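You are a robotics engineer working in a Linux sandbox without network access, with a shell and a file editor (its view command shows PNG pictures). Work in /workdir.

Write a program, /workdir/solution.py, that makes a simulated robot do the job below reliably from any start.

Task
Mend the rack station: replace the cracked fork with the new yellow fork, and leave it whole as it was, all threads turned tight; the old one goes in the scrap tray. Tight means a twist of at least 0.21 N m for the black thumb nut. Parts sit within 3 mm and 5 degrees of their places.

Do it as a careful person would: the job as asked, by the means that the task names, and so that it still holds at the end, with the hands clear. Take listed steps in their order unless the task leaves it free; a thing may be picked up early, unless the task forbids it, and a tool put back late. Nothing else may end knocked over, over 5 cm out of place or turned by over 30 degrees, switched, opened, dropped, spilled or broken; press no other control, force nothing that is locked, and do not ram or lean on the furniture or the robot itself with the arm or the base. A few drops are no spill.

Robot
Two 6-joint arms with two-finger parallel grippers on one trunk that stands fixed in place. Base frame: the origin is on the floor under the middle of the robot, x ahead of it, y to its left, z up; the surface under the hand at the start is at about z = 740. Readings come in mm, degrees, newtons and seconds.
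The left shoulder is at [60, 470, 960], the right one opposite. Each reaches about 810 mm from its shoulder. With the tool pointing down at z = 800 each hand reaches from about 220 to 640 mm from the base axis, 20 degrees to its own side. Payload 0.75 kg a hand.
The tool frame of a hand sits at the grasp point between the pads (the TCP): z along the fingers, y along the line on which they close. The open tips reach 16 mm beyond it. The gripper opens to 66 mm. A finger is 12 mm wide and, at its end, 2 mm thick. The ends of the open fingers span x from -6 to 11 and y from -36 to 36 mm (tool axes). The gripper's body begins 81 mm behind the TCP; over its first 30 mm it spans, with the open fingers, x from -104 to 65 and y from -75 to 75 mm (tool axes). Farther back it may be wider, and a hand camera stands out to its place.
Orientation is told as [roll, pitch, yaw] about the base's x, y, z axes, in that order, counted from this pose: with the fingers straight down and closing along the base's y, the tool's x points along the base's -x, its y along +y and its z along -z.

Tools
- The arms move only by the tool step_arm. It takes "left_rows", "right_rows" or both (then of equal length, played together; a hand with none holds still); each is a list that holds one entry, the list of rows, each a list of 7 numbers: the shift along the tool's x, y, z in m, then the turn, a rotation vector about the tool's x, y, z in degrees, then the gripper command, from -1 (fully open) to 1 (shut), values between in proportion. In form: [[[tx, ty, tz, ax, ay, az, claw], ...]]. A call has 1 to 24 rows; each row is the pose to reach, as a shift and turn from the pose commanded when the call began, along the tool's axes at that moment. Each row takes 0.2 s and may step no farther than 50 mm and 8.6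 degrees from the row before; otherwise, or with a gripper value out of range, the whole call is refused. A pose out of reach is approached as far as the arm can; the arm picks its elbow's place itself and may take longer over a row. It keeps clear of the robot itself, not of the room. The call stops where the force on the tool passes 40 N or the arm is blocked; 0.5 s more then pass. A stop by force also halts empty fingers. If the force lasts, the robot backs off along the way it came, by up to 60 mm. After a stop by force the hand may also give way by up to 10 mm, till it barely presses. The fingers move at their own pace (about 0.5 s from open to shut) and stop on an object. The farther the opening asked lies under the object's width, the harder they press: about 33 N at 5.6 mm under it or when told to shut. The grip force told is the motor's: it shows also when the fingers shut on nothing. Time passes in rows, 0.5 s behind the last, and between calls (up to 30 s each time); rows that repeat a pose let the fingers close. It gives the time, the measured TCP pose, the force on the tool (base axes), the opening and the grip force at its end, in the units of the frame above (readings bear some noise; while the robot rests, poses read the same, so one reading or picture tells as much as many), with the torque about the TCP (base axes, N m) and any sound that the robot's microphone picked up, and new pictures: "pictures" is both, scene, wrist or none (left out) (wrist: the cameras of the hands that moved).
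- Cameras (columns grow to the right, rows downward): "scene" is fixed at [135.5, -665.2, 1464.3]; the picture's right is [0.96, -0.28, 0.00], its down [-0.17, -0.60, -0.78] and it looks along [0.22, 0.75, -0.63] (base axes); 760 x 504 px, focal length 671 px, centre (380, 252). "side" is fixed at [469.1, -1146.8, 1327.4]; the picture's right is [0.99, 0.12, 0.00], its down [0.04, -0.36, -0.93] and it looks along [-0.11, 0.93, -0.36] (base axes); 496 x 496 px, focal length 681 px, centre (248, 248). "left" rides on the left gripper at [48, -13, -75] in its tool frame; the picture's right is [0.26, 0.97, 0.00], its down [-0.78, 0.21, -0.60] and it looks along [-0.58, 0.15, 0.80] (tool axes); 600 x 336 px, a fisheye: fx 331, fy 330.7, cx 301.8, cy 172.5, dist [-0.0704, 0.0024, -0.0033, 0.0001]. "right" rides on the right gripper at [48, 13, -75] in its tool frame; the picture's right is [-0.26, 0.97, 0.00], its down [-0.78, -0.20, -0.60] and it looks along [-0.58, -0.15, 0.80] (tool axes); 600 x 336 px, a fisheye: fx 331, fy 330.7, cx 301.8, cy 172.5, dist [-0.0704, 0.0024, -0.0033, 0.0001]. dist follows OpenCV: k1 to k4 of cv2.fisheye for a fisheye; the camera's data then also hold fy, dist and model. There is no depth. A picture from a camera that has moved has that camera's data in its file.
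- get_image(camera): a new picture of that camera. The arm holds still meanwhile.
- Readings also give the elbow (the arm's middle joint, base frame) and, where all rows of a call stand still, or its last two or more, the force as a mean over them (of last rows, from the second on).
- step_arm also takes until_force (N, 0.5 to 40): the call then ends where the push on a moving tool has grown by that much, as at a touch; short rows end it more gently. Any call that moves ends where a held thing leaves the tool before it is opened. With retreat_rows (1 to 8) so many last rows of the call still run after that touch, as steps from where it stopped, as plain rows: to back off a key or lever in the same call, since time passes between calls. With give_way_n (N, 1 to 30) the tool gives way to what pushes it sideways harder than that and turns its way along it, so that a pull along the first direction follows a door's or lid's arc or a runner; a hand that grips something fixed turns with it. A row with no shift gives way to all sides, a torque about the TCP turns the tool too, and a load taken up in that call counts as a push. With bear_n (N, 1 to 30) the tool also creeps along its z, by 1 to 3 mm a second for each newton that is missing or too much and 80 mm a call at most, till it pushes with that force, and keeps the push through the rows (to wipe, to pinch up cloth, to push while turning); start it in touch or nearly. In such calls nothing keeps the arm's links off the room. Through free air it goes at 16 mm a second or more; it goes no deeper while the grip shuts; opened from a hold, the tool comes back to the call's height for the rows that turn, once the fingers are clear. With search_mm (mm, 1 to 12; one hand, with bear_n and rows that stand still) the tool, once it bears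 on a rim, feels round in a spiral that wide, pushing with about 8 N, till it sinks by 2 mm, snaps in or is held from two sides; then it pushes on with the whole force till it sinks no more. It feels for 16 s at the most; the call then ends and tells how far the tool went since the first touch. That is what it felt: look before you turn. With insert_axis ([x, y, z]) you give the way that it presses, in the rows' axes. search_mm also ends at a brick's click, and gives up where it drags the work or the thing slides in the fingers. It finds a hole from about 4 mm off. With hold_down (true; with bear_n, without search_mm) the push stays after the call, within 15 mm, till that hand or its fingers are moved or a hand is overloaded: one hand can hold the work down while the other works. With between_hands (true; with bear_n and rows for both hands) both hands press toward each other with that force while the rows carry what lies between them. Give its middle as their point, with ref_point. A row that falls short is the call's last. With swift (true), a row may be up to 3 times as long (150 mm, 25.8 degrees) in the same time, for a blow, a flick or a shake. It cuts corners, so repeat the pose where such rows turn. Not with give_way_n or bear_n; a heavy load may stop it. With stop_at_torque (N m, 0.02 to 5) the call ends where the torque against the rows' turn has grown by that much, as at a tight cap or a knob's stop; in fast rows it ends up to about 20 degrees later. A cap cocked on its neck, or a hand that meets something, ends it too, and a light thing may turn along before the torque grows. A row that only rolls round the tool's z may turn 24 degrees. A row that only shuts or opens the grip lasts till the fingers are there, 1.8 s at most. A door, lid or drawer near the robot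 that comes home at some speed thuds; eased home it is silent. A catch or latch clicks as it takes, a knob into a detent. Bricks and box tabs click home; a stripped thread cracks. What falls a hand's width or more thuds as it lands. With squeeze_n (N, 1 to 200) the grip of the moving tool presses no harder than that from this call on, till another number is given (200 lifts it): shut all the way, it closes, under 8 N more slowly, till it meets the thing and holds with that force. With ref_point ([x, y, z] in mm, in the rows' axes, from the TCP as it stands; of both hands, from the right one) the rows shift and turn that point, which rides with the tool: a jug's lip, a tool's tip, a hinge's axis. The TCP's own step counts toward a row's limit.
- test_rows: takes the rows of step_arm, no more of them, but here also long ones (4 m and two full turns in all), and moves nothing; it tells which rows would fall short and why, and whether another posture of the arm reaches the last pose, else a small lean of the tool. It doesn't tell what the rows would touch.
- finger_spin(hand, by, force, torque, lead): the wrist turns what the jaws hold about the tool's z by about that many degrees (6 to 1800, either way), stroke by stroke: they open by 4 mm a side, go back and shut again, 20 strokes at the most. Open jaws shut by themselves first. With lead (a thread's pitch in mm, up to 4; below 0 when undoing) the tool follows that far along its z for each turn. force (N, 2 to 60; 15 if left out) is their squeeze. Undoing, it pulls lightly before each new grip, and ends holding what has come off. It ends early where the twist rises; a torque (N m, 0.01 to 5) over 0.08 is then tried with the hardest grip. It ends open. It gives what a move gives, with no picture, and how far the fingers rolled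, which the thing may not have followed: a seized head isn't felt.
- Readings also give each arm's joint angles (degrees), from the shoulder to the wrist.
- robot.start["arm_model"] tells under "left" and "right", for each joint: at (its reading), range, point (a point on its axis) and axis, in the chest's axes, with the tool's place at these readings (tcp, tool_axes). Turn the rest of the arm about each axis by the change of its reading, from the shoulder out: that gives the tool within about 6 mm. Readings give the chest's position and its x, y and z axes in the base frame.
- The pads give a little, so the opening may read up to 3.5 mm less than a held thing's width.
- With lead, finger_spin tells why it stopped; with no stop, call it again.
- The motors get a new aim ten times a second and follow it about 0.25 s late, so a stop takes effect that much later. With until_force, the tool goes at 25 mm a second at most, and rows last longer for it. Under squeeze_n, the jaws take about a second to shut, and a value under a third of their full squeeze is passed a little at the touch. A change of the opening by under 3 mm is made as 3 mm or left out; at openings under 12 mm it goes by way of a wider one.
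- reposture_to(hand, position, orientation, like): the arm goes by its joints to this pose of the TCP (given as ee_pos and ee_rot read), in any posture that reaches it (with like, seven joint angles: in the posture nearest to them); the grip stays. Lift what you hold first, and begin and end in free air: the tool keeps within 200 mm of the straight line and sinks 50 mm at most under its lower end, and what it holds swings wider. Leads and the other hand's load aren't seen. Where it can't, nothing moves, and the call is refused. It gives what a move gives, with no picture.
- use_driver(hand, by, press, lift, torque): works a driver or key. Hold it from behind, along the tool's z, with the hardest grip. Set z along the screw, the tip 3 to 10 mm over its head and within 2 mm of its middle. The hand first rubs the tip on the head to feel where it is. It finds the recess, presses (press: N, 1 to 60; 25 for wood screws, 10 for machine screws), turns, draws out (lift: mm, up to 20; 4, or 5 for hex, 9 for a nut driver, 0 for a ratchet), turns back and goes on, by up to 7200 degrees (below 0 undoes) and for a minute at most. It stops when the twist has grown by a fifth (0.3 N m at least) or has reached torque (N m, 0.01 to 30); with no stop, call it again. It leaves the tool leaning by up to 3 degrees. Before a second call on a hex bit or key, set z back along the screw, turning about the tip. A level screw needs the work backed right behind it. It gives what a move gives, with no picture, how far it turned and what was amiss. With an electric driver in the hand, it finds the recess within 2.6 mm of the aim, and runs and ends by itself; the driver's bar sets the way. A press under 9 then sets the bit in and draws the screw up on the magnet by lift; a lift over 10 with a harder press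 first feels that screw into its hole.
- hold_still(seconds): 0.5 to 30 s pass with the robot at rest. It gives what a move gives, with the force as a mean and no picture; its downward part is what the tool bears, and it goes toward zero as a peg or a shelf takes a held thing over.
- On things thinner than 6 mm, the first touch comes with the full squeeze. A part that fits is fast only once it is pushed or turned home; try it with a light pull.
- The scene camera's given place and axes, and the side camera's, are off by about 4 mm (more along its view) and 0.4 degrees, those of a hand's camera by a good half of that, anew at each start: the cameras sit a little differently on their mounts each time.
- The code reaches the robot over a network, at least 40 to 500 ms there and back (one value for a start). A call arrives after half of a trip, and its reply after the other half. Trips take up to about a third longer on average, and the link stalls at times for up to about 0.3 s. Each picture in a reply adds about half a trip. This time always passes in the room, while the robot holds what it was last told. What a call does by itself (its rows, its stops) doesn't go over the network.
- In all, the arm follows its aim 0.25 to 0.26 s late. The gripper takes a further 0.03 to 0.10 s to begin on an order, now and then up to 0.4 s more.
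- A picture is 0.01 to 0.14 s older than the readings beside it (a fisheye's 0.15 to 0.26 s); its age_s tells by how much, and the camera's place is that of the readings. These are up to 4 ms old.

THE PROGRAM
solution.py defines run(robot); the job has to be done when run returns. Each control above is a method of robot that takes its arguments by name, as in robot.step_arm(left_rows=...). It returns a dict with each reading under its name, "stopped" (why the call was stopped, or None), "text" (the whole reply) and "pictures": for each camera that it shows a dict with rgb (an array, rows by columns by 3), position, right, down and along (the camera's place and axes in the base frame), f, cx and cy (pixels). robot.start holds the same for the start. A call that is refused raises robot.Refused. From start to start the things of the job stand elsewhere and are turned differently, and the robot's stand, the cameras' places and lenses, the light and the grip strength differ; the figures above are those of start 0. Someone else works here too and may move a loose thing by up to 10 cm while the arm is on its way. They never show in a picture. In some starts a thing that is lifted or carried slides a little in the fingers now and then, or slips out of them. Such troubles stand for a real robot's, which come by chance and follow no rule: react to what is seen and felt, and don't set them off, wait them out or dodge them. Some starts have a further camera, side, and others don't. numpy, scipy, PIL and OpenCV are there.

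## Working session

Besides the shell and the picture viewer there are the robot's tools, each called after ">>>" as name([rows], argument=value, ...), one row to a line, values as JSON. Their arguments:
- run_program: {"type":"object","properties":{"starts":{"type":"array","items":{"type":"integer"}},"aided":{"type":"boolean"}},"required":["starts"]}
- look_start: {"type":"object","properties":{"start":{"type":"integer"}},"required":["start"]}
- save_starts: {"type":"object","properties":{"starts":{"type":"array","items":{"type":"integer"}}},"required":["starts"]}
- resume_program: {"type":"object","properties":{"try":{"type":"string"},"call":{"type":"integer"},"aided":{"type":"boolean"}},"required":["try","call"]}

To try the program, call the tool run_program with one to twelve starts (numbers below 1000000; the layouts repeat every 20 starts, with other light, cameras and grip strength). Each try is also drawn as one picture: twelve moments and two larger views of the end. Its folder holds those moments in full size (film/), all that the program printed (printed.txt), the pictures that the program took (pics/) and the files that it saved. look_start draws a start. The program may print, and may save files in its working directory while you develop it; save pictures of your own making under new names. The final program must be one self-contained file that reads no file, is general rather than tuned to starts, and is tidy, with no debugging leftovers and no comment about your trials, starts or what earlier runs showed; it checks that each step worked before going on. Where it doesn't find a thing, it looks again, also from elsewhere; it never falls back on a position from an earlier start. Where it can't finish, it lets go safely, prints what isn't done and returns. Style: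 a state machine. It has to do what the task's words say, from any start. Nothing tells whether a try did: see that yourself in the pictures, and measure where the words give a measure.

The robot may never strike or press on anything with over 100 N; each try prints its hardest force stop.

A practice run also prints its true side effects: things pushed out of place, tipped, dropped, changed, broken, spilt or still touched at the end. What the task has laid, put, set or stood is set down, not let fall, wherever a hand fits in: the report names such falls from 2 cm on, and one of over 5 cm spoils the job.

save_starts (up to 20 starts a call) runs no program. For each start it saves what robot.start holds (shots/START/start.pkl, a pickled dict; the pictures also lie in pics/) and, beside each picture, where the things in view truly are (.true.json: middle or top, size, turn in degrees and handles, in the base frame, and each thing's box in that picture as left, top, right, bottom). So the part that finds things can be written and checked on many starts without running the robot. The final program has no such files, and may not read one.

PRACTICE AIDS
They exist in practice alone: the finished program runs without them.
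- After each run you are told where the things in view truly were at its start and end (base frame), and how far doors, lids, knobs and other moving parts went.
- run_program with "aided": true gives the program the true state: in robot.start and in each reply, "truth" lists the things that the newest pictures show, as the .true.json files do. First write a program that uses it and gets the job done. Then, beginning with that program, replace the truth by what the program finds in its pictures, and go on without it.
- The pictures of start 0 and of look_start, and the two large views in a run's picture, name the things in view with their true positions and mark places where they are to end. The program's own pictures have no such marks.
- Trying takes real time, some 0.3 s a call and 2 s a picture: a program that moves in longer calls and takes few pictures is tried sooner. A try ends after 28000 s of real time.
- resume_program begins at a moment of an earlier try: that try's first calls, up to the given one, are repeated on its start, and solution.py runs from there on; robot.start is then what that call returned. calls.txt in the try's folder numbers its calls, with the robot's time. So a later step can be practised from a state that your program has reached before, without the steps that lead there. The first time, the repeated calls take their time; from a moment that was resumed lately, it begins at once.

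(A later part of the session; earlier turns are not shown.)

>>> run_program(starts=[120,121,122,123,124,125,126,127,128,129])

```text
start 120: the program ran to its end; ended at 3610 s after 1111 calls; force stops 0; side effects: none; picture: runs/073_start120/film.png
truly, at the start (base frame, mm): yellow fork middle [335.0, 98.0, 747.0], turned 46.0 degrees; clamp bar middle [455.0, -10.0, 830.0], turned -90.0 degrees; empty tool holder middle [395.0, -10.0, 831.0], turned -90.0 degrees; black thumb nut middle [455.0, 38.0, 845.0], turned -90.0 degrees; black thumb nut middle [455.0, -58.0, 845.0], turned -90.0 degrees; cracked fork middle [425.0, -10.0, 817.0], turned -90.0 degrees; fork scrap top [440.0, -210.0, 744.0], turned -90.0 degrees; scrap tray middle [440.0, -210.0, 752.0], turned -90.0 degrees; long sanding strip middle [460.0, -380.0, 763.0], turned 0.0 degrees; flange disc middle [355.0, -380.0, 744.0], turned -90.0 degrees; long sanding strip middle [460.0, -418.0, 763.0], turned 0.0 degrees; long sanding strip middle [460.0, -456.0, 763.0], turned 0.0 degrees; flange disc middle [355.0, -470.0, 744.0], turned -90.0 degrees; rack station leaflet middle [637.0, -10.0, 873.0], turned -90.0 degrees; long strip rack middle [460.0, -475.0, 747.0], turned -90.0 degrees; long sanding strip middle [460.0, -494.0, 763.0], turned 0.0 degrees
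truly, at the end (base frame, mm): yellow fork middle [425.0, -11.0, 817.0], turned -90.0 degrees; clamp bar middle [455.0, -11.0, 830.0], turned -90.0 degrees; empty tool holder middle [300.0, 294.0, 761.0], turned 128.0 degrees; black thumb nut middle [455.0, 38.0, 845.0], turned -66.0 degrees; black thumb nut middle [455.0, -58.0, 846.0], turned -148.0 degrees; cracked fork middle [438.0, -212.0, 751.0], turned -90.0 degrees; fork scrap top [441.0, -213.0, 744.0], turned -89.0 degrees; flange disc middle [355.0, -380.0, 744.0], turned -90.0 degrees; flange disc middle [355.0, -470.0, 744.0], turned -90.0 degrees; long sanding strip middle [460.0, -380.0, 763.0], turned 0.0 degrees; long sanding strip middle [460.0, -418.0, 763.0], turned 0.0 degrees; scrap tray middle [441.0, -213.0, 752.0], turned -89.0 degrees; slotted hub middle [345.0, -560.0, 758.0], turned -90.0 degrees; long sanding strip middle [460.0, -456.0, 763.0], turned 0.0 degrees; long sanding strip middle [460.0, -494.0, 763.0], turned 0.0 degrees; long strip rack middle [460.0, -475.0, 747.0], turned -90.0 degrees
lower_on: the right nut has left the hand
slide_in: the tool holder has left the hand
set_down: the tool holder has left the hand
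search: the yellow fork is nowhere to be seen
search: the yellow fork is nowhere to be seen
search: the yellow fork is nowhere to be seen
not done: the yellow fork is not on its seat
not done: the clamp bar is not on its seat
not done: the tool holder is not on its seat

start 121: the program ran to its end; ended at 1383 s after 754 calls; force stops 0; side effects: none; picture: runs/073_start121/film.png
truly, at the start (base frame, mm): yellow fork middle [364.0, 124.0, 747.0], turned 131.0 degrees; clamp bar middle [455.0, -10.0, 830.0], turned -90.0 degrees; empty tool holder middle [395.0, -10.0, 831.0], turned -90.0 degrees; black thumb nut middle [455.0, 38.0, 845.0], turned -90.0 degrees; black thumb nut middle [455.0, -58.0, 845.0], turned -90.0 degrees; cracked fork middle [425.0, -10.0, 817.0], turned -90.0 degrees; fork scrap top [440.0, -210.0, 744.0], turned -90.0 degrees; scrap tray middle [440.0, -210.0, 752.0], turned -90.0 degrees; flange disc middle [355.0, -380.0, 744.0], turned -90.0 degrees; long sanding strip middle [460.0, -380.0, 763.0], turned 0.0 degrees; long sanding strip middle [460.0, -418.0, 763.0], turned 0.0 degrees; rack station leaflet middle [637.0, -10.0, 873.0], turned -90.0 degrees
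truly, at the end (base frame, mm): yellow fork middle [425.0, -10.0, 817.0], turned -90.0 degrees; clamp bar middle [456.0, -10.0, 830.0], turned -90.0 degrees; empty tool holder middle [396.0, -10.0, 831.0], turned -90.0 degrees; black thumb nut middle [455.0, 38.0, 845.0], turned -68.0 degrees; black thumb nut middle [455.0, -58.0, 845.0], turned -21.0 degrees; cracked fork middle [438.0, -213.0, 751.0], turned -88.0 degrees; fork scrap top [440.0, -214.0, 744.0], turned -90.0 degrees; flange disc middle [355.0, -380.0, 744.0], turned -90.0 degrees; flange disc middle [355.0, -470.0, 744.0], turned -90.0 degrees; long sanding strip middle [460.0, -380.0, 763.0], turned 0.0 degrees; long sanding strip middle [460.0, -418.0, 763.0], turned 0.0 degrees; scrap tray middle [440.0, -214.0, 752.0], turned -90.0 degrees; long sanding strip middle [460.0, -456.0, 763.0], turned 0.0 degrees; slotted hub middle [345.0, -560.0, 758.0], turned -90.0 degrees; long sanding strip middle [460.0, -494.0, 763.0], turned 0.0 degrees; long strip rack middle [460.0, -475.0, 747.0], turned -90.0 degrees

start 122: the program ran to its end; ended at 1760 s after 759 calls; force stops 0; side effects: none; picture: runs/073_start122/film.png
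truly, at the start (base frame, mm): yellow fork middle [291.0, -58.0, 747.0], turned -166.0 degrees; clamp bar middle [455.0, 40.0, 830.0], turned -90.0 degrees; empty tool holder middle [395.0, 40.0, 831.0], turned -90.0 degrees; black thumb nut middle [455.0, 88.0, 845.0], turned -90.0 degrees; black thumb nut middle [455.0, -8.0, 845.0], turned -90.0 degrees; cracked fork middle [425.0, 40.0, 817.0], turned -90.0 degrees; fork scrap top [440.0, -160.0, 744.0], turned -90.0 degrees; scrap tray middle [440.0, -160.0, 752.0], turned -90.0 degrees; flange disc middle [355.0, -330.0, 744.0], turned -90.0 degrees; rack station leaflet middle [638.0, 57.0, 873.0], turned -90.0 degrees; long sanding strip middle [460.0, -330.0, 763.0], turned 0.0 degrees; long sanding strip middle [460.0, -368.0, 763.0], turned 0.0 degrees; flange disc middle [355.0, -420.0, 744.0], turned -90.0 degrees; long sanding strip middle [460.0, -406.0, 763.0], turned 0.0 degrees; long strip rack middle [460.0, -425.0, 747.0], turned -90.0 degrees; long sanding strip middle [460.0, -444.0, 763.0], turned 0.0 degrees
truly, at the end (base frame, mm): yellow fork middle [425.0, 40.0, 817.0], turned -90.0 degrees; clamp bar middle [456.0, 40.0, 830.0], turned -90.0 degrees; empty tool holder middle [396.0, 40.0, 831.0], turned -91.0 degrees; black thumb nut middle [455.0, 88.0, 845.0], turned -41.0 degrees; black thumb nut middle [455.0, -8.0, 845.0], turned 49.0 degrees; cracked fork middle [436.0, -160.0, 751.0], turned -90.0 degrees; fork scrap top [440.0, -161.0, 744.0], turned -90.0 degrees; flange disc middle [355.0, -330.0, 744.0], turned -90.0 degrees; flange disc middle [355.0, -420.0, 744.0], turned -90.0 degrees; slotted hub middle [345.0, -510.0, 758.0], turned -90.0 degrees; long sanding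 strip middle [460.0, -330.0, 763.0], turned 0.0 degrees; long sanding strip middle [460.0, -368.0, 763.0], turned 0.0 degrees; long sanding strip middle [460.0, -406.0, 763.0], turned 0.0 degrees; long sanding strip middle [460.0, -444.0, 763.0], turned 0.0 degrees; long strip rack middle [460.0, -425.0, 747.0], turned -90.0 degrees; long sanding strip middle [460.0, -482.0, 763.0], turned 0.0 degrees
approach: the yellow fork is not where it was

start 123: the program ran to its end; ended at 1522 s after 765 calls; force stops 0; side effects: none; picture: runs/073_start123/film.png
truly, at the start (base frame, mm): yellow fork middle [359.0, 84.0, 747.0], turned -91.0 degrees; clamp bar middle [455.0, -60.0, 830.0], turned -90.0 degrees; empty tool holder middle [395.0, -60.0, 831.0], turned -90.0 degrees; black thumb nut middle [455.0, -12.0, 845.0], turned -90.0 degrees; black thumb nut middle [455.0, -108.0, 845.0], turned -90.0 degrees; cracked fork middle [425.0, -60.0, 817.0], turned -90.0 degrees; fork scrap top [440.0, -260.0, 744.0], turned -90.0 degrees; rack station leaflet middle [637.0, -60.0, 873.0], turned -90.0 degrees; scrap tray middle [440.0, -260.0, 752.0], turned -90.0 degrees; flange disc middle [355.0, -430.0, 744.0], turned -90.0 degrees; long sanding strip middle [460.0, -430.0, 763.0], turned 0.0 degrees
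truly, at the end (base frame, mm): yellow fork middle [425.0, -60.0, 817.0], turned -90.0 degrees; clamp bar middle [456.0, -61.0, 830.0], turned -90.0 degrees; empty tool holder middle [396.0, -60.0, 831.0], turned -91.0 degrees; black thumb nut middle [455.0, -12.0, 845.0], turned 20.0 degrees; black thumb nut middle [455.0, -108.0, 845.0], turned -32.0 degrees; cracked fork middle [438.0, -260.0, 751.0], turned -90.0 degrees; fork scrap top [439.0, -261.0, 744.0], turned -90.0 degrees; flange disc middle [355.0, -430.0, 744.0], turned -90.0 degrees; flange disc middle [355.0, -520.0, 744.0], turned -90.0 degrees; scrap tray middle [439.0, -261.0, 752.0], turned -90.0 degrees; long sanding strip middle [460.0, -430.0, 763.0], turned 0.0 degrees; long sanding strip middle [460.0, -468.0, 763.0], turned 0.0 degrees; long sanding strip middle [460.0, -506.0, 763.0], turned 0.0 degrees; slotted hub middle [345.0, -610.0, 758.0], turned -90.0 degrees; long sanding strip middle [460.0, -544.0, 763.0], turned 0.0 degrees; long strip rack middle [460.0, -525.0, 747.0], turned -90.0 degrees

start 124: the program ran to its end; ended at 1335 s after 732 calls; force stops 0; side effects: none; picture: runs/073_start124/film.png
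truly, at the start (base frame, mm): yellow fork middle [355.0, 196.0, 747.0], turned 100.0 degrees; clamp bar middle [405.0, -10.0, 830.0], turned -90.0 degrees; empty tool holder middle [345.0, -10.0, 831.0], turned -90.0 degrees; black thumb nut middle [405.0, 38.0, 845.0], turned -90.0 degrees; black thumb nut middle [405.0, -58.0, 845.0], turned -90.0 degrees; cracked fork middle [375.0, -10.0, 817.0], turned -90.0 degrees; fork scrap top [390.0, -210.0, 744.0], turned -90.0 degrees; scrap tray middle [390.0, -210.0, 752.0], turned -90.0 degrees; rack station leaflet middle [587.0, -10.0, 873.0], turned -90.0 degrees; long sanding strip middle [410.0, -380.0, 763.0], turned 0.0 degrees; flange disc middle [305.0, -380.0, 744.0], turned -90.0 degrees; long sanding strip middle [410.0, -418.0, 763.0], turned 0.0 degrees; long sanding strip middle [410.0, -456.0, 763.0], turned 0.0 degrees; flange disc middle [305.0, -470.0, 744.0], turned -90.0 degrees; long strip rack middle [410.0, -475.0, 747.0], turned -90.0 degrees
truly, at the end (base frame, mm): yellow fork middle [375.0, -11.0, 817.0], turned -90.0 degrees; clamp bar middle [406.0, -9.0, 830.0], turned -90.0 degrees; empty tool holder middle [346.0, -11.0, 831.0], turned -90.0 degrees; black thumb nut middle [405.0, 38.0, 845.0], turned -44.0 degrees; black thumb nut middle [405.0, -58.0, 845.0], turned 3.0 degrees; cracked fork middle [390.0, -208.0, 751.0], turned -92.0 degrees; fork scrap top [390.0, -210.0, 744.0], turned -90.0 degrees; flange disc middle [305.0, -380.0, 744.0], turned -90.0 degrees; flange disc middle [305.0, -470.0, 744.0], turned -90.0 degrees; long sanding strip middle [410.0, -380.0, 763.0], turned 0.0 degrees; long sanding strip middle [410.0, -418.0, 763.0], turned 0.0 degrees;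 long sanding strip middle [410.0, -456.0, 763.0], turned 0.0 degrees; scrap tray middle [390.0, -210.0, 752.0], turned -90.0 degrees; slotted hub middle [295.0, -560.0, 758.0], turned -90.0 degrees; long sanding strip middle [410.0, -494.0, 763.0], turned 0.0 degrees; long strip rack middle [410.0, -475.0, 747.0], turned -90.0 degrees

start 125: the program ran to its end; ended at 1288 s after 720 calls; force stops 0; side effects: none; picture: runs/073_start125/film.png
truly, at the start (base frame, mm): yellow fork middle [348.0, 30.0, 747.0], turned -92.0 degrees; clamp bar middle [455.0, -60.0, 830.0], turned -90.0 degrees; empty tool holder middle [395.0, -60.0, 831.0], turned -90.0 degrees; black thumb nut middle [455.0, -12.0, 845.0], turned -90.0 degrees; black thumb nut middle [455.0, -108.0, 845.0], turned -90.0 degrees; cracked fork middle [425.0, -60.0, 817.0], turned -90.0 degrees; fork scrap top [440.0, -260.0, 744.0], turned -90.0 degrees; scrap tray middle [440.0, -260.0, 752.0], turned -90.0 degrees; rack station leaflet middle [637.0, -60.0, 873.0], turned -90.0 degrees; flange disc middle [355.0, -430.0, 744.0], turned -90.0 degrees; long sanding strip middle [460.0, -430.0, 763.0], turned 0.0 degrees
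truly, at the end (base frame, mm): yellow fork middle [425.0, -60.0, 817.0], turned -90.0 degrees; clamp bar middle [456.0, -61.0, 830.0], turned -90.0 degrees; empty tool holder middle [396.0, -60.0, 831.0], turned -89.0 degrees; black thumb nut middle [455.0, -12.0, 845.0], turned 22.0 degrees; black thumb nut middle [455.0, -108.0, 845.0], turned -1.0 degrees; cracked fork middle [437.0, -260.0, 751.0], turned -90.0 degrees; fork scrap top [440.0, -260.0, 744.0], turned -90.0 degrees; flange disc middle [355.0, -430.0, 744.0], turned -90.0 degrees; scrap tray middle [440.0, -260.0, 752.0], turned -90.0 degrees; flange disc middle [355.0, -520.0, 744.0], turned -90.0 degrees; long sanding strip middle [460.0, -430.0, 763.0], turned 0.0 degrees; long sanding strip middle [460.0, -468.0, 763.0], turned 0.0 degrees; long sanding strip middle [460.0, -506.0, 763.0], turned 0.0 degrees; slotted hub middle [345.0, -610.0, 758.0], turned -90.0 degrees; long sanding strip middle [460.0, -544.0, 763.0], turned 0.0 degrees; long strip rack middle [460.0, -525.0, 747.0], turned -90.0 degrees

start 126: the program ran to its end; ended at 1355 s after 753 calls; force stops 0; side effects: none; picture: runs/073_start126/film.png
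truly, at the start (base frame, mm): yellow fork middle [417.0, 292.0, 747.0], turned -12.0 degrees; clamp bar middle [455.0, 90.0, 830.0], turned -90.0 degrees; empty tool holder middle [395.0, 90.0, 831.0], turned -90.0 degrees; black thumb nut middle [455.0, 138.0, 845.0], turned -90.0 degrees; black thumb nut middle [455.0, 42.0, 845.0], turned -90.0 degrees; cracked fork middle [425.0, 90.0, 817.0], turned -90.0 degrees; fork scrap top [440.0, -110.0, 744.0], turned -90.0 degrees; scrap tray middle [440.0, -110.0, 752.0], turned -90.0 degrees; rack station leaflet middle [637.0, 90.0, 873.0], turned -90.0 degrees; flange disc middle [355.0, -280.0, 744.0], turned -90.0 degrees; long sanding strip middle [460.0, -280.0, 763.0], turned 0.0 degrees; long sanding strip middle [460.0, -318.0, 763.0], turned 0.0 degrees
truly, at the end (base frame, mm): yellow fork middle [425.0, 90.0, 817.0], turned -90.0 degrees; clamp bar middle [456.0, 89.0, 830.0], turned -90.0 degrees; empty tool holder middle [396.0, 90.0, 831.0], turned -91.0 degrees; black thumb nut middle [455.0, 138.0, 845.0], turned -85.0 degrees; black thumb nut middle [455.0, 42.0, 845.0], turned -28.0 degrees; cracked fork middle [437.0, -108.0, 751.0], turned -75.0 degrees; fork scrap top [440.0, -110.0, 744.0], turned -90.0 degrees; flange disc middle [355.0, -370.0, 744.0], turned -90.0 degrees; flange disc middle [355.0, -280.0, 744.0], turned -90.0 degrees; slotted hub middle [345.0, -460.0, 758.0], turned -90.0 degrees; long sanding strip middle [460.0, -356.0, 763.0], turned 0.0 degrees; long sanding strip middle [460.0, -318.0, 763.0], turned 0.0 degrees; long sanding strip middle [460.0, -394.0, 763.0], turned 0.0 degrees; long sanding strip middle [460.0, -280.0, 763.0], turned 0.0 degrees; long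 sanding strip middle [460.0, -432.0, 763.0], turned 0.0 degrees; long strip rack middle [460.0, -375.0, 747.0], turned -90.0 degrees

start 127: the program ran to its end; ended at 1526 s after 479 calls; force stops 0; side effects: none; picture: runs/073_start127/film.png
truly, at the start (base frame, mm): yellow fork middle [398.0, 127.0, 747.0], turned -159.0 degrees; clamp bar middle [455.0, -60.0, 830.0], turned -90.0 degrees; empty tool holder middle [395.0, -60.0, 831.0], turned -90.0 degrees; black thumb nut middle [455.0, -12.0, 845.0], turned -90.0 degrees; black thumb nut middle [455.0, -108.0, 845.0], turned -90.0 degrees; cracked fork middle [425.0, -60.0, 817.0], turned -90.0 degrees; fork scrap top [351.0, -102.0, 744.0], turned -177.0 degrees; scrap tray middle [351.0, -102.0, 752.0], turned -177.0 degrees; rack station leaflet middle [606.0, -107.0, 873.0], turned -89.0 degrees; flange disc middle [355.0, -430.0, 744.0], turned -90.0 degrees; long sanding strip middle [460.0, -430.0, 763.0], turned 0.0 degrees; long sanding strip middle [460.0, -468.0, 763.0], turned 0.0 degrees
truly, at the end (base frame, mm): yellow fork middle [398.0, 127.0, 747.0], turned -159.0 degrees; clamp bar middle [336.0, -268.0, 746.0], turned -30.0 degrees; empty tool holder middle [257.0, -344.0, 802.0], turned -90.0 degrees; black thumb nut middle [394.0, -239.0, 749.0], turned -3.0 degrees; black thumb nut middle [455.0, -209.0, 749.0], turned 6.0 degrees; cracked fork middle [359.0, -52.0, 762.0], turned -89.0 degrees; fork scrap top [350.0, -102.0, 744.0], turned -176.0 degrees; flange disc middle [355.0, -430.0, 744.0], turned -90.0 degrees; flange disc middle [355.0, -520.0, 744.0], turned -90.0 degrees; long sanding strip middle [460.0, -430.0, 763.0], turned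 0.0 degrees; scrap tray middle [350.0, -102.0, 752.0], turned -176.0 degrees; long sanding strip middle [460.0, -468.0, 763.0], turned 0.0 degrees; long sanding strip middle [460.0, -506.0, 763.0], turned 0.0 degrees; slotted hub middle [345.0, -610.0, 758.0], turned -90.0 degrees; long sanding strip middle [460.0, -544.0, 763.0], turned 0.0 degrees; long strip rack middle [460.0, -525.0, 747.0], turned -90.0 degrees
set_down: the cracked fork has left the hand
search: the cracked fork is nowhere to be seen
search: the cracked fork is nowhere to be seen
search: the cracked fork is nowhere to be seen
not done: the cracked fork is not in the scrap tray
not done: the yellow fork is not on its seat
not done: the clamp bar is not on its seat
not done: the left nut is not on its seat
not done: the right nut is not on its seat
not done: the tool holder is not on its seat
not done: the right nut is not tight
not done: the left nut is not tight

start 128: the program ran to its end; ended at 1705 s after 807 calls; force stops 0; side effects: none; picture: runs/073_start128/film.png
truly, at the start (base frame, mm): yellow fork middle [399.0, 42.0, 747.0], turned -124.0 degrees; clamp bar middle [405.0, -110.0, 830.0], turned -90.0 degrees; empty tool holder middle [345.0, -110.0, 831.0], turned -90.0 degrees; black thumb nut middle [405.0, -62.0, 845.0], turned -90.0 degrees; black thumb nut middle [405.0, -158.0, 845.0], turned -90.0 degrees; cracked fork middle [375.0, -110.0, 817.0], turned -90.0 degrees; fork scrap top [390.0, -310.0, 744.0], turned -90.0 degrees; rack station leaflet middle [587.0, -110.0, 873.0], turned -90.0 degrees; scrap tray middle [390.0, -310.0, 752.0], turned -90.0 degrees
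truly, at the end (base frame, mm): yellow fork middle [375.0, -111.0, 817.0], turned -90.0 degrees; clamp bar middle [405.0, -111.0, 830.0], turned -90.0 degrees; empty tool holder middle [345.0, -110.0, 831.0], turned -90.0 degrees; black thumb nut middle [405.0, -62.0, 845.0], turned -49.0 degrees; black thumb nut middle [405.0, -158.0, 845.0], turned -101.0 degrees; cracked fork middle [387.0, -307.0, 751.0], turned -89.0 degrees; fork scrap top [390.0, -310.0, 744.0], turned -90.0 degrees; scrap tray middle [390.0, -310.0, 752.0], turned -90.0 degrees; flange disc middle [305.0, -480.0, 744.0], turned -90.0 degrees; long sanding strip middle [410.0, -480.0, 763.0], turned 0.0 degrees; long sanding strip middle [410.0, -518.0, 763.0], turned 0.0 degrees; flange disc middle [305.0, -570.0, 744.0], turned -90.0 degrees; long sanding strip middle [410.0, -556.0, 763.0], turned 0.0 degrees; long strip rack middle [410.0, -575.0, 747.0], turned -90.0 degrees; long sanding strip middle [410.0, -594.0, 763.0], turned 0.0 degrees; slotted hub middle [295.0, -660.0, 758.0], turned -90.0 degrees
set_down: the tool holder has left the hand
approach: the right nut is not where it was

start 129: the program ran to its end; ended at 1524 s after 710 calls; force stops 0; side effects: none; picture: runs/073_start129/film.png
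truly, at the start (base frame, mm): yellow fork middle [360.0, 143.0, 747.0], turned -91.0 degrees; clamp bar middle [405.0, -10.0, 830.0], turned -90.0 degrees; empty tool holder middle [345.0, -10.0, 831.0], turned -90.0 degrees; black thumb nut middle [405.0, 38.0, 845.0], turned -90.0 degrees; black thumb nut middle [405.0, -58.0, 845.0], turned -90.0 degrees; cracked fork middle [375.0, -10.0, 817.0], turned -90.0 degrees; fork scrap top [390.0, -210.0, 744.0], turned -90.0 degrees; scrap tray middle [390.0, -210.0, 752.0], turned -90.0 degrees; rack station leaflet middle [587.0, -10.0, 873.0], turned -90.0 degrees; long sanding strip middle [410.0, -380.0, 763.0], turned 0.0 degrees; flange disc middle [305.0, -380.0, 744.0], turned -90.0 degrees; long sanding strip middle [410.0, -418.0, 763.0], turned 0.0 degrees; long sanding strip middle [410.0, -456.0, 763.0], turned 0.0 degrees; flange disc middle [305.0, -470.0, 744.0], turned -90.0 degrees; long strip rack middle [410.0, -475.0, 747.0], turned -90.0 degrees; long sanding strip middle [410.0, -494.0, 763.0], turned 0.0 degrees
truly, at the end (base frame, mm): yellow fork middle [375.0, -10.0, 817.0], turned -90.0 degrees; clamp bar middle [406.0, -11.0, 830.0], turned -90.0 degrees; empty tool holder middle [346.0, -10.0, 831.0], turned -90.0 degrees; black thumb nut middle [405.0, 38.0, 845.0], turned -59.0 degrees; black thumb nut middle [405.0, -58.0, 845.0], turned -114.0 degrees; cracked fork middle [385.0, -209.0, 751.0], turned -89.0 degrees; fork scrap top [390.0, -210.0, 744.0], turned -90.0 degrees; flange disc middle [305.0, -380.0, 744.0], turned -90.0 degrees; flange disc middle [305.0, -470.0, 744.0], turned -90.0 degrees; long sanding strip middle [410.0, -380.0, 763.0], turned 0.0 degrees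; long sanding strip middle [410.0, -418.0, 763.0], turned 0.0 degrees; long sanding strip middle [410.0, -456.0, 763.0], turned 0.0 degrees; slotted hub middle [295.0, -560.0, 758.0], turned -90.0 degrees; scrap tray middle [390.0, -210.0, 752.0], turned -90.0 degrees; long sanding strip middle [410.0, -494.0, 763.0], turned 0.0 degrees; long strip rack middle [410.0, -475.0, 747.0], turned -90.0 degrees
```

View /workdir/runs/073_start120/film.png

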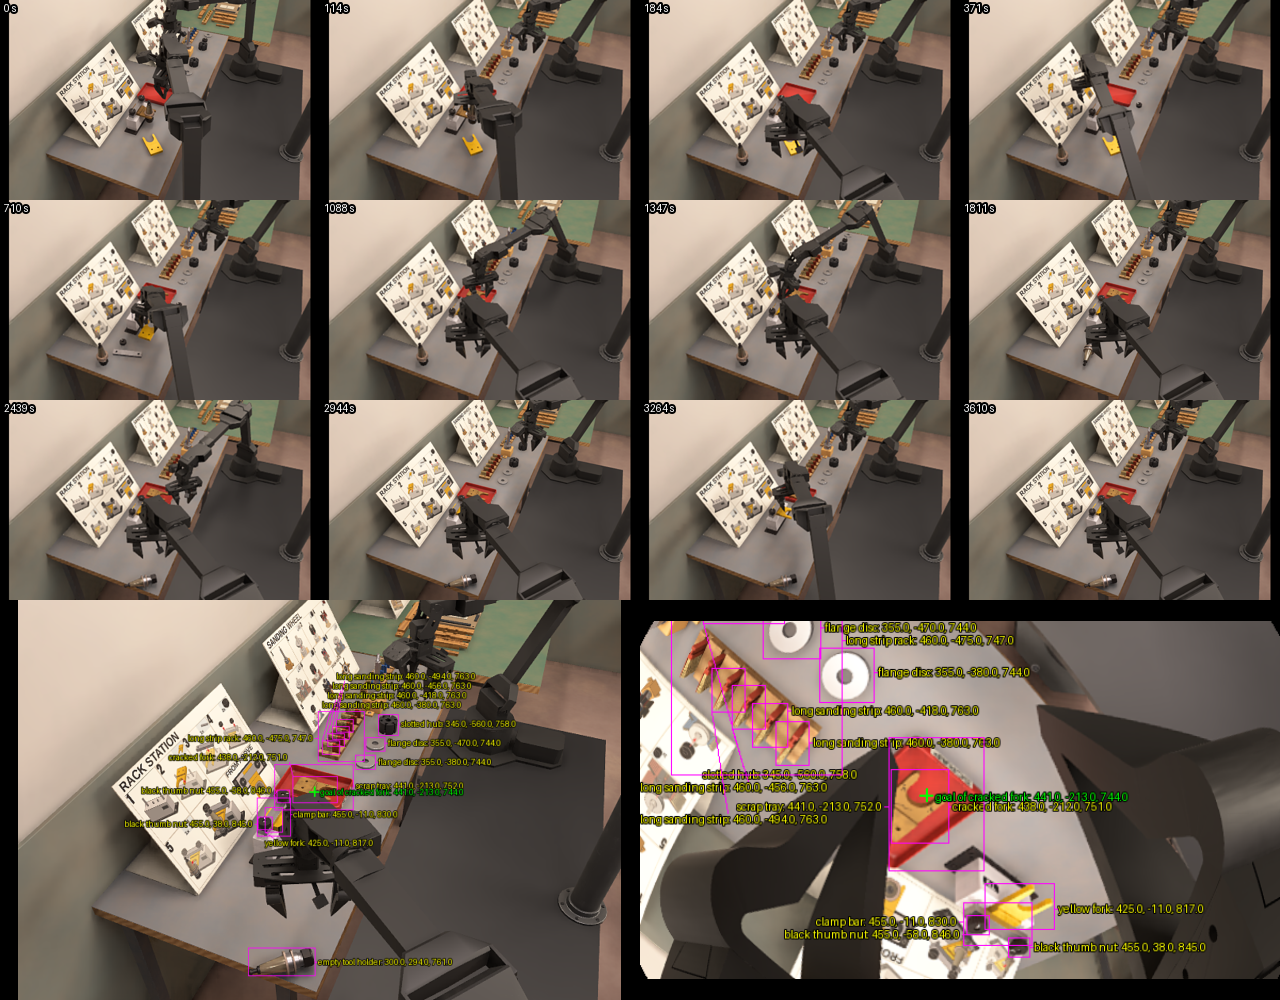

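View /workdir/runs/073_start127/film.png

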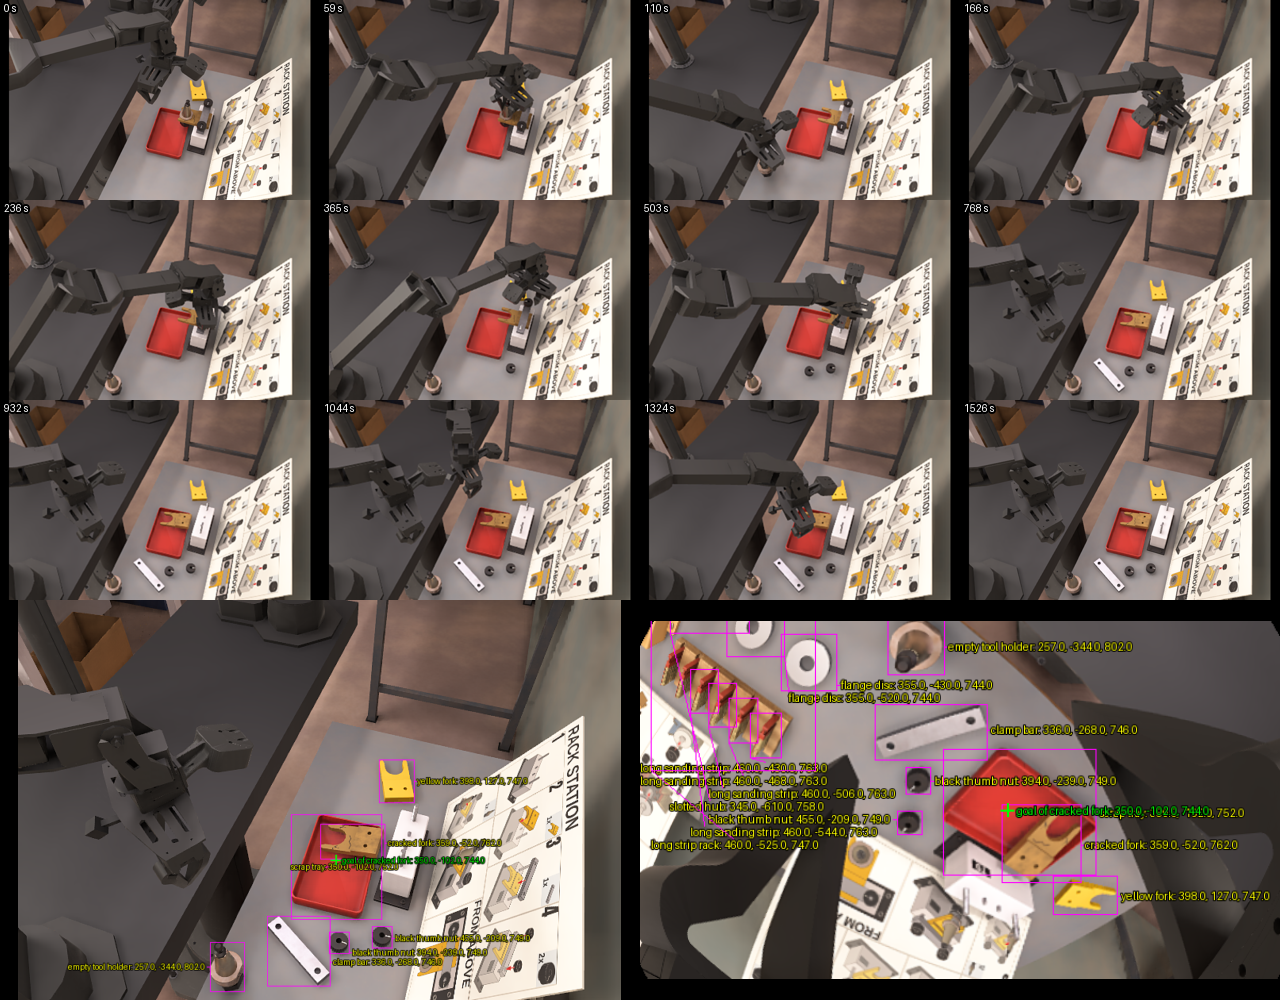

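```bash
cd /workdir; grep -c . /tmp/mv.txt /tmp/dr.txt; grep DEAD /tmp/mv.txt /tmp/dr.txt | head -20; ls dev; wc -l dev/p*.py
```

```text
/tmp/mv.txt:235
/tmp/dr.txt:188
/tmp/dr.txt:DEAD no hand can move the clamp bar | 60 L17 clamp bar tip0 at [-154  101] yaw 4 | crR(-17,-203) yeL 94s
/tmp/dr.txt:DEAD no hand can move the right nut | 124 L46 right nut tip180 at [-48  51] yaw -22 |  21s
/tmp/dr.txt:DEAD no hand can move the right nut | 133 L66 right nut tip0 at [-46  49] yaw 7 |  62s
/tmp/dr.txt:DEAD no hand can move the tool holder | 142 L3 tool holder tip90 at [-183 -282] yaw -172 | riR(-90,-89) leR(-150,-119) clL(0,179) crR(-19,-196) yeL(-149,60) 171s
/tmp/dr.txt:DEAD no hand can move the tool holder | 149 L11 tool holder tip90 at [-169 -295] yaw 126 | riR(-90,-89) leR(-134,135) clL(-73,240) crR(-20,-197) yeL 92s
/tmp/dr.txt:DEAD no hand can move the tool holder | 167 L42 tool holder tip90 at [-181  218] yaw 136 | riR(-151,-208) leL(-44,120) clL(1,164) crR(-18,-203) yeL 86s
/tmp/dr.txt:DEAD no hand can move the tool holder | 171 L46 tool holder tip90 at [-171  178] yaw -162 | riL(-90,89) leL(29,150) clL(-150,59) crL(-134,-90) crR(-19,-206) 185s
/tmp/dr.txt:DEAD no hand can move the tool holder | 187 L95 tool holder tip90 at [-179  186] yaw -152 | riL(-90,89) leL(-105,149) clL(-150,74) crL(-134,-90) crR(-19,-203) 85s
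ba0.py
bak
base.py
base0.py
cal1.pkl
calfinger.py
calfork.py
calh2.py
calholder.py
calstation.py
clear.py
dr.sh
dry.py
endprobe.py
ends.py
ev.sh
evalfind.py
evalset.py
final_052.py
final_058.py
final_073.py
hev.py
hev2.py
hev3.py
holder_items.pkl
hset.pkl
hset.py
ims.py
kin0.py
leaf.py
leafev.py
leafset.pkl
lint.py
mc.py
mc2.py
mk.sh
mkset.py
model0.py
mont.py
ny.py
o.sh
old
opts.py
ov.py
p1_geom.py
p2_shapes.py
p3_parts.py
p4_view.py
p5_arm.py
p65_kit.py
p6_room.py
p75_find.py
p7_plan.py
p8_job.py
parmodel.py
pics.py
r.sh
rec.py
samp.py
samples.pkl
sev.pkl
sev.py
sev2.py
sev3.py
slips.py
slst.py
sub.py
survev.py
sv.py
t.py
tq.py
tr.py
vis0.py
worlds.pkl
worlds2.pkl
x1.py
x2.py
xdrop.py
xdrop1.py
xh.py
xh2.py
xp.py
xt.py
    97 dev/p1_geom.py
   139 dev/p2_shapes.py
   149 dev/p3_parts.py
   280 dev/p4_view.py
   306 dev/p5_arm.py
   157 dev/p65_kit.py
   109 dev/p6_room.py
   145 dev/p75_find.py
   231 dev/p7_plan.py
   676 dev/p8_job.py
    75 dev/parmodel.py
     6 dev/pics.py
  2370 total
```

```bash
cd /workdir && sed -n 1,340p dev/p8_job.py
```

```text
# --------------------------------------------------------------------------
# The job
# --------------------------------------------------------------------------

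State = Enum("State", "SURVEY CHOOSE SEARCH APPROACH UNSCREW GRASP SET_DOWN LOWER_ON RUN_DOWN TIGHTEN SLIDE_IN INSPECT "
                      "RECOVER RETIRE DONE")

PITCH = 1.25
STROKE_END = 160.0
GROOVE_PLAY = 2.0
GROOVE_FEELS = np.array([(0, 0), (-2, 0), (2, 0), (0, 1.5), (0, -1.5), (-3.5, 0), (3.5, 0)], float)
FIRST_GAP = 1.2
TOUCH_TWIST = 0.14
WRIST_FRICTION = 0.07
TIGHT_TWISTS = (0.35, 0.35, 0.35, 0.35, 0.32, 0.29, 0.26)
LAST_TIGHTENINGS = 3
MAX_SETBACKS = 25
DEAD_END_SETBACKS = 9
WIDE_LOOK = dict(distance=260, lean=0)
NEAR_LOOK = dict(distance=180, lean=28)


def flat_doubt(shift, yaw):
    return spread(shift, shift, 0.05, 0.05, 0.05, yaw)


class Job:
    """The state machine. Each state's method does its step, checks it, and names the next state."""

    def __init__(self, robot):
        self.robot = robot
        self.arms = [Arm(robot, "left"), Arm(robot, "right")]
        self.kit = Kit()
        self.station = None
        self.ground = UNSEEN_GROUND
        self.move = None
        self.held = None
        self.setbacks = 0
        self.tightenings_due = 0

    def run(self, state=State.SURVEY):
        while state is not State.DONE:
            try:
                state = getattr(self, state.name.lower())()
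            except (Setback, self.robot.Refused, ValueError) as trouble:
                print(f"{state.name.lower()}: {trouble}")
                self.setbacks += DEAD_END_SETBACKS if isinstance(trouble, DeadEnd) else 1
                state = State.DONE if state is State.RETIRE else State.RECOVER

    # Seeing.

    def things(self, *but):
        return [] if self.station is None else [(BASE, self.station)] + self.kit.things(*but)

    def relief(self):
        """The heights to keep above. A lost part may stand anywhere on the table, or where it last was."""
        lost = [part for part in self.kit.those(Place.LOST) if part.at is not None]
        floor = TABLE_Z + max((part.top + 8 for part in lost), default=0)
        things = self.things() + [(part.shape, part.at) for part in lost]
        return Relief(np.maximum(self.ground, np.float32(floor)), things)

    def load_of(self, arm):
        """The part in this hand, if any."""
        if self.move and self.move.arm is arm and self.move.part.place is Place.HAND:
            return self.move.part
        return None

    def look(self, arm):
        """Takes a hand's picture, checks how its load sits, and takes its bearings on the station."""
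        view = arm.look()
        load = self.load_of(arm)
        if load:
            self.watch_load(arm, view, load)
            view.blockers.append((load.shape, inv(arm.mount) @ self.held))
        if self.station is not None:
            firm = [part for part in self.kit.those(Place.SEAT) if part.tight]
            group = [(BASE, pose())] + [(part.shape, inv(self.station) @ part.at) for part in firm]
            arm.sight(view, group, self.station, others=self.kit.things(*firm), least=0.4)
        return view

    def watch_load(self, arm, view, load):
        """Follows a part that slides in the fingers; the holder may also roll between them."""
        pivot = inv(self.held) @ TIPS
        group, guess = [(load.shape, inv(pivot))], inv(arm.mount) @ TIPS
        roll = np.r_[0, 0, 0, pivot[2, :3]] * (2.0 if load.shape is HOLDER else 0.0)
        others = seen_from(arm.camera, self.things())
        still, slid = (locate(view, group, guess, turned_doubt(spread(*sigmas) + np.outer(roll, roll), guess), others)
                       for sigmas in ((0.3, 0.3, 0.3, 0.3, 0.5, 0.3), (3.5, 0.6, 3.5, 1, 6, 1)))
        fit = slid if slid.score > still.score + 0.06 else still
        if fit.score > 0.42:
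            self.held = arm.mount @ fit.at @ inv(pivot)

    def confirm(self, arm, view, part, shift=6.0, least=0.5):
        """Measures anew where a part is that no hand holds. Tells whether it is there, as far as the view shows."""
        doubt = flat_doubt(shift, 0.05 if not part.period else 3.0 if part.shape is HOLDER else shift)
        if part.place is Place.ASTRAY:
            doubt = spread(*[shift / 2] * 6)
        centring = pose(part.shape.middle)
        at, fit = arm.sight(view, [(part.shape, inv(centring))], part.at @ centring, doubt, self.things(part), least)
        if at is not None:
            part.at = at @ inv(centring)
        return at is not None or fit.count < 12

    def is_missing(self, part, sights, least=0.5):
        """Whether a part ought to show well in one of the sights, and shows in none."""
        fits = [locate(view, part.group, inv(camera) @ part.at, turned_doubt(PLACE_DOUBT, inv(camera)),
                       seen_from(camera, self.things(part))) for view, camera in sights]
        return max((fit.score for fit in fits if fit.count >= 25), default=1) < least

    def review(self, sights):
        """Gives up for lost the parts that are missing in these sights."""
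        for part in self.kit.those(Place.SEAT, Place.TABLE, Place.TRAY, Place.ASTRAY):
            if self.is_missing(part, sights):
                part.place = Place.LOST

    @staticmethod
    def lose(part, what):
        part.place = Place.LOST
        raise Setback(f"{part.name} {what}")

    def far_sights(self):
        """Pictures of the whole table from ever more places, each with its camera's pose."""
        view = View(self.robot.get_image(camera="scene")["pictures"]["scene"])
        yield view, view.told
        for shift in ((0, 0, 0), (70, -110, -30), (40, 60, -50)):
            for arm in self.arms:
                self.park(arm, shift)
                yield self.look(arm), arm.camera
                self.park(arm)

    def close_sights(self, spot, count, distance, lean):
        """Pictures of a spot from the sides that show most of it, as near to that distance and lean as may be."""
        relief, around = self.relief(), spot + np.r_[ring(18, 0, count=8), ring(9, 6, count=4)]
        arms = sorted(self.arms, key=lambda arm: abs(arm.chain.shoulder[1] - spot[1]))
        stands = []
        for yaw in (45, -45, 100, -100, 0, 145, -145):
            for less, away, arm in product((0, lean), distance + np.arange(0, 121, 20), arms):
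                tool = hand_at(*spot, yaw, lean - less) @ pose(-carry(arm.mount, (0, -0.15 * away, away)))
                if relief.admits(raised(tool, -15), FULL_GAP, 10) and arm.reaches(tool, 0):
                    camera = tool @ arm.mount
                    shown = unhidden(carry(inv(camera), around), seen_from(camera, self.things())).mean()
                    stands.append((away / 400 + less / 100 - shown, arm, tool))
                    break
        for _, arm, tool in sorted(stands, key=lambda stand: stand[0])[:count]:
            self.park(self.other(arm))
            self.travel(arm, tool)
            yield self.look(arm), arm.camera

    def sweep(self, spot):
        """Sights of the table: around this spot, then of all of it from afar, then piece by piece."""
        spot = np.r_[spot[:2], TABLE_Z + 20]
        yield from self.close_sights(spot, 2, **WIDE_LOOK)
        for arm in self.arms:
            self.park(arm)
        yield from islice(self.far_sights(), 3)
        pieces = carry(self.station, sheet(-160, 50, -260, 220, 20, 170))
        for piece in sorted(pieces, key=lambda piece: np.linalg.norm(piece - spot)):
            yield from self.close_sights(piece, 1, **WIDE_LOOK)

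    def pick_out(self, view, camera, group, spots, yaws, others=(), tint=None):
        """The best fit of the group, upright anywhere on the spots: its pose and its score."""
        back = inv(camera)
        doubt = turned_doubt(spread(5, 5, 1.5, 0.7, 0.7, 5), back)
        fits = [locate(view, group, back @ at, doubt, seen_from(camera, others), tries=1)
                for at in scan(view, camera, group, spots, yaws, others, tint)]
        best = max((fit for fit in fits if fit.count > 20), key=lambda fit: fit.score, default=None)
        if best is None:
            return None, 0.0
        at = camera @ best.at
        return upright(*at[:2, 3], TABLE_Z, yaw_of(at)), best.score

    def find(self, part, sights):
        """Looks for a part that stands on the table until a picture shows it well."""
        x, y = self.station[:2, 3]
        spots = grid(max(x - 280, STAND_FRONT), x + 80, y - 360, y + 340, 4)
        yaws = np.arange(0, part.period, 6 if part.shape is TRAY else 10)
        best, best_score = None, 0.52
        for view, camera in sights:
            at, score = self.pick_out(view, camera, part.group, spots, yaws, self.things(part), part.tint)
            if score > best_score:
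                best, best_score = at, score
            if best_score > 0.68:
                break
        if best is None:
            raise DeadEnd(f"{part.name} is nowhere to be seen")
        part.place, part.at = Place.TABLE, part.alike(best)

    def find_leaflet(self, sights):
        """The leaflet behind the station, if it shows: its foot as the best sight has it, its ends as they all do."""
        x, y = self.station[:2, 3]
        group, spots = [(LEAFLET, pose())], grid(x + 110, x + 260, y - 120, y + 121, 6)

        def support(at):
            fits = [refine(view, group, inv(camera) @ at, inv(camera) @ at, turned_doubt(ROUGH, inv(camera)),
                           seen_from(camera, self.things())) for view, camera in sights]
            return sum(fit.count * (fit.score - 0.4) for fit in fits)

        finds = [self.pick_out(view, camera, group, spots, range(-9, 10, 3), self.things()) for view, camera in sights]
        foot, score = max(finds, key=lambda find: find[1])
        return max((foot @ pose((0, side, 0)) for side in range(-160, 161, 8)), key=support) if score > 0.52 else None

    # Moving.

    def other(self, arm):
        return self.arms[arm is self.arms[0]]

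    def go(self, arm, target, **options):
        reply = arm.go(target, **options)
        load = self.load_of(arm)
        if load and abs(arm.gap - self.move.width) > 3.5:
            load.at = arm.tool @ self.held
            self.lose(load, "has left the hand")
        if reply["stopped"]:
            raise Setback(f"the {arm.side} arm was stopped")

    def travel(self, arm, target):
        """Goes to the target over everything in the way.

        A load is carried slowly and low. The tall holder goes step by step, for it would topple if it slid down in the
        fingers and were dragged on.
        """
        load, target = self.load_of(arm), arm.within_reach(target)
        line = [arm.tool, *arm.course(arm.tool, target, 12.0)[:-4], target]
        heights = np.array([tool[2, 3] for tool in line])
        levels = np.full(len(line), heights.min()) if load else heights
        relief = self.relief()
        points = np.r_[HAND_BODY, finger_points(arm.gap), carry(self.held, load.cloud) if load else np.zeros((0, 3))]
        for _ in range(2):
            tools = [arm.within_reach(raised(tool, rise)) for tool, rise in zip(line, levels - heights)]
            needed = [tool[2, 3] + 14 - relief.room(carry(tool, points), 16) for tool in tools]
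            levels = np.maximum(levels, 4 * np.ceil(maximum_filter1d(needed, 3) / 4))
        levels = np.minimum(np.maximum.accumulate(levels), np.maximum.accumulate(levels[::-1])[::-1])
        bends = np.flatnonzero(np.r_[True, np.abs(np.diff(levels, 2)) > 0.5, True])
        if load is self.kit.holder:
            bends = range(len(line))
        for stop in [raised(line[k], levels[k] - heights[k]) for k in bends] + [target]:
            if np.abs(between(arm.tool, arm.within_reach(stop))).max() > 4:
                self.go(arm, stop, pace=12.0 if load else 30.0)

    def park(self, arm, shift=(0, 0, 0)):
        """Takes a hand up and out to its own side, from where its camera overlooks the table."""
        side = 1 if arm.side == "left" else -1
        x, y, z = np.array([230, 330, 1030]) + shift
        middle = (450, 0) if self.station is None else self.station[:2, 3] - (60, 0)
        self.travel(arm, hand_at(x, side * y, z, np.degrees(np.arctan2(middle[1] - side * y, middle[0] - x))))

    def draw(self, shift, steps=1):
        """Draws the held part straight out by this shift, and on while the soft arm lags far behind."""
        part, arm = self.move.part, self.move.arm
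        begin, length = arm.tool, np.linalg.norm(shift)
        for share in chain(np.arange(1, steps + 1) / steps, 1 + np.array([4, 8, 12]) / length):
            self.go(arm, pose(share * shift) @ begin, pace=4.0, free=False)
            if between(begin, arm.tool)[:3] @ unit(shift) > length - 7:
                return
        self.go(arm, begin, pace=4.0, free=False)
        self.lose(part, "does not come free")

    def way_out_of_fork(self):
        """If the hand holds the holder between a fork's prongs: the shift that takes it out."""
        part = self.move.part
        x, y, z = (inv(self.station @ part.seat) @ self.move.arm.tool @ self.held)[:3, 3]
        if part.shape is HOLDER and -50 < x < 10 and abs(y) < 12 and abs(z) < 10:
            return self.station[:3, :3] @ (-70 - x, 0, 1.5)
        return None

    def holding(self, height):
        """The tool's pose that has the held part this far above its target."""
        return raised(self.move.target, height) @ inv(self.held)

    def off_target(self):
        """The step from its target to where the held part is."""
        return between(self.move.target, self.move.arm.tool @ self.held)

    def press_down(self, rest=0.0, wiggle=0.0):
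        """Lowers the held part until the hand lags behind because it stands. Gives its height there."""
        for height in rest - np.array([2.5, 5, 7.5, 10, 13]):
            self.go(self.move.arm, self.holding(height), pace=1.2, free=False, wiggle=wiggle)
            stands = self.off_target()[2]
            if stands - height > 3 and (stands < rest + 2.5 or stands - height > 10):
                break
        return stands

    def let_go(self, place):
        """Opens the hand and draws it up clear of the part. Gives a picture from there."""
        move, part = self.move, self.move.part
        at = move.arm.tool @ self.held
        floor = move.target[2, 3] + (part.rest if place is Place.SEAT else 0)
        part.at = at if place is Place.LOST else upright(*at[:2, 3], floor, yaw_of(at))
        part.place = place
        self.withdraw()
        return self.look(move.arm)

    def withdraw(self):
        arm = self.move.arm
        arm.fingers_to(self.move.opening)
        self.go(arm, drawn_up(arm.tool, self.clear_height() + 10), pace=15.0, free=False)

    def clear_height(self):
        """How far over its grip the fingertips are clear of the part's top."""
        part = self.move.part
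        return carry(part.at, part.cloud)[:, 2].max() + 26 - (part.at @ self.move.grip)[2, 3]

    # States.

    def survey(self):
        kit = self.kit
        for arm in self.arms:
            self.park(arm)
        seated = [kit.old_fork, kit.bar, *kit.nuts, kit.holder]
        group = [(BASE, pose())] + [(part.shape, part.seat) for part in seated]
        opening = View(self.robot.start["pictures"]["scene"])
        for view, camera in chain([(opening, opening.told)], self.far_sights()):
            at, score = self.pick_out(view, camera, group, grid(280, 640, -300, 300, 5), range(-30, 31, 10))
            if score > 0.52:
                self.station = at
                break
        else:
            raise DeadEnd("the station is nowhere to be seen")
        for part in seated:
            part.place, part.at = Place.SEAT, self.station @ part.seat
        sights = self.far_sights()
        first = list(islice(sights, 3))
        for part in (kit.tray, kit.new_fork):
            self.find(part, chain(first, sights))
        leaflet = self.find_leaflet([(opening, opening.told), *first])
        self.ground = ground_heights(first, self.things(), self.station, leaflet)
        return State.CHOOSE

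    def choose(self):
        kit, self.move = self.kit, None
        if self.setbacks > MAX_SETBACKS:
            return State.RETIRE
        if self.ground is UNSEEN_GROUND:
            return State.SURVEY
        if kit.those(Place.LOST):
            return State.SEARCH
        if not kit.nut_to_turn() and not kit.need():
            return State.INSPECT
        self.move = next_move(kit, self.arms, self.station, self.ground)
        if self.move.part.place is not Place.SEAT:
```

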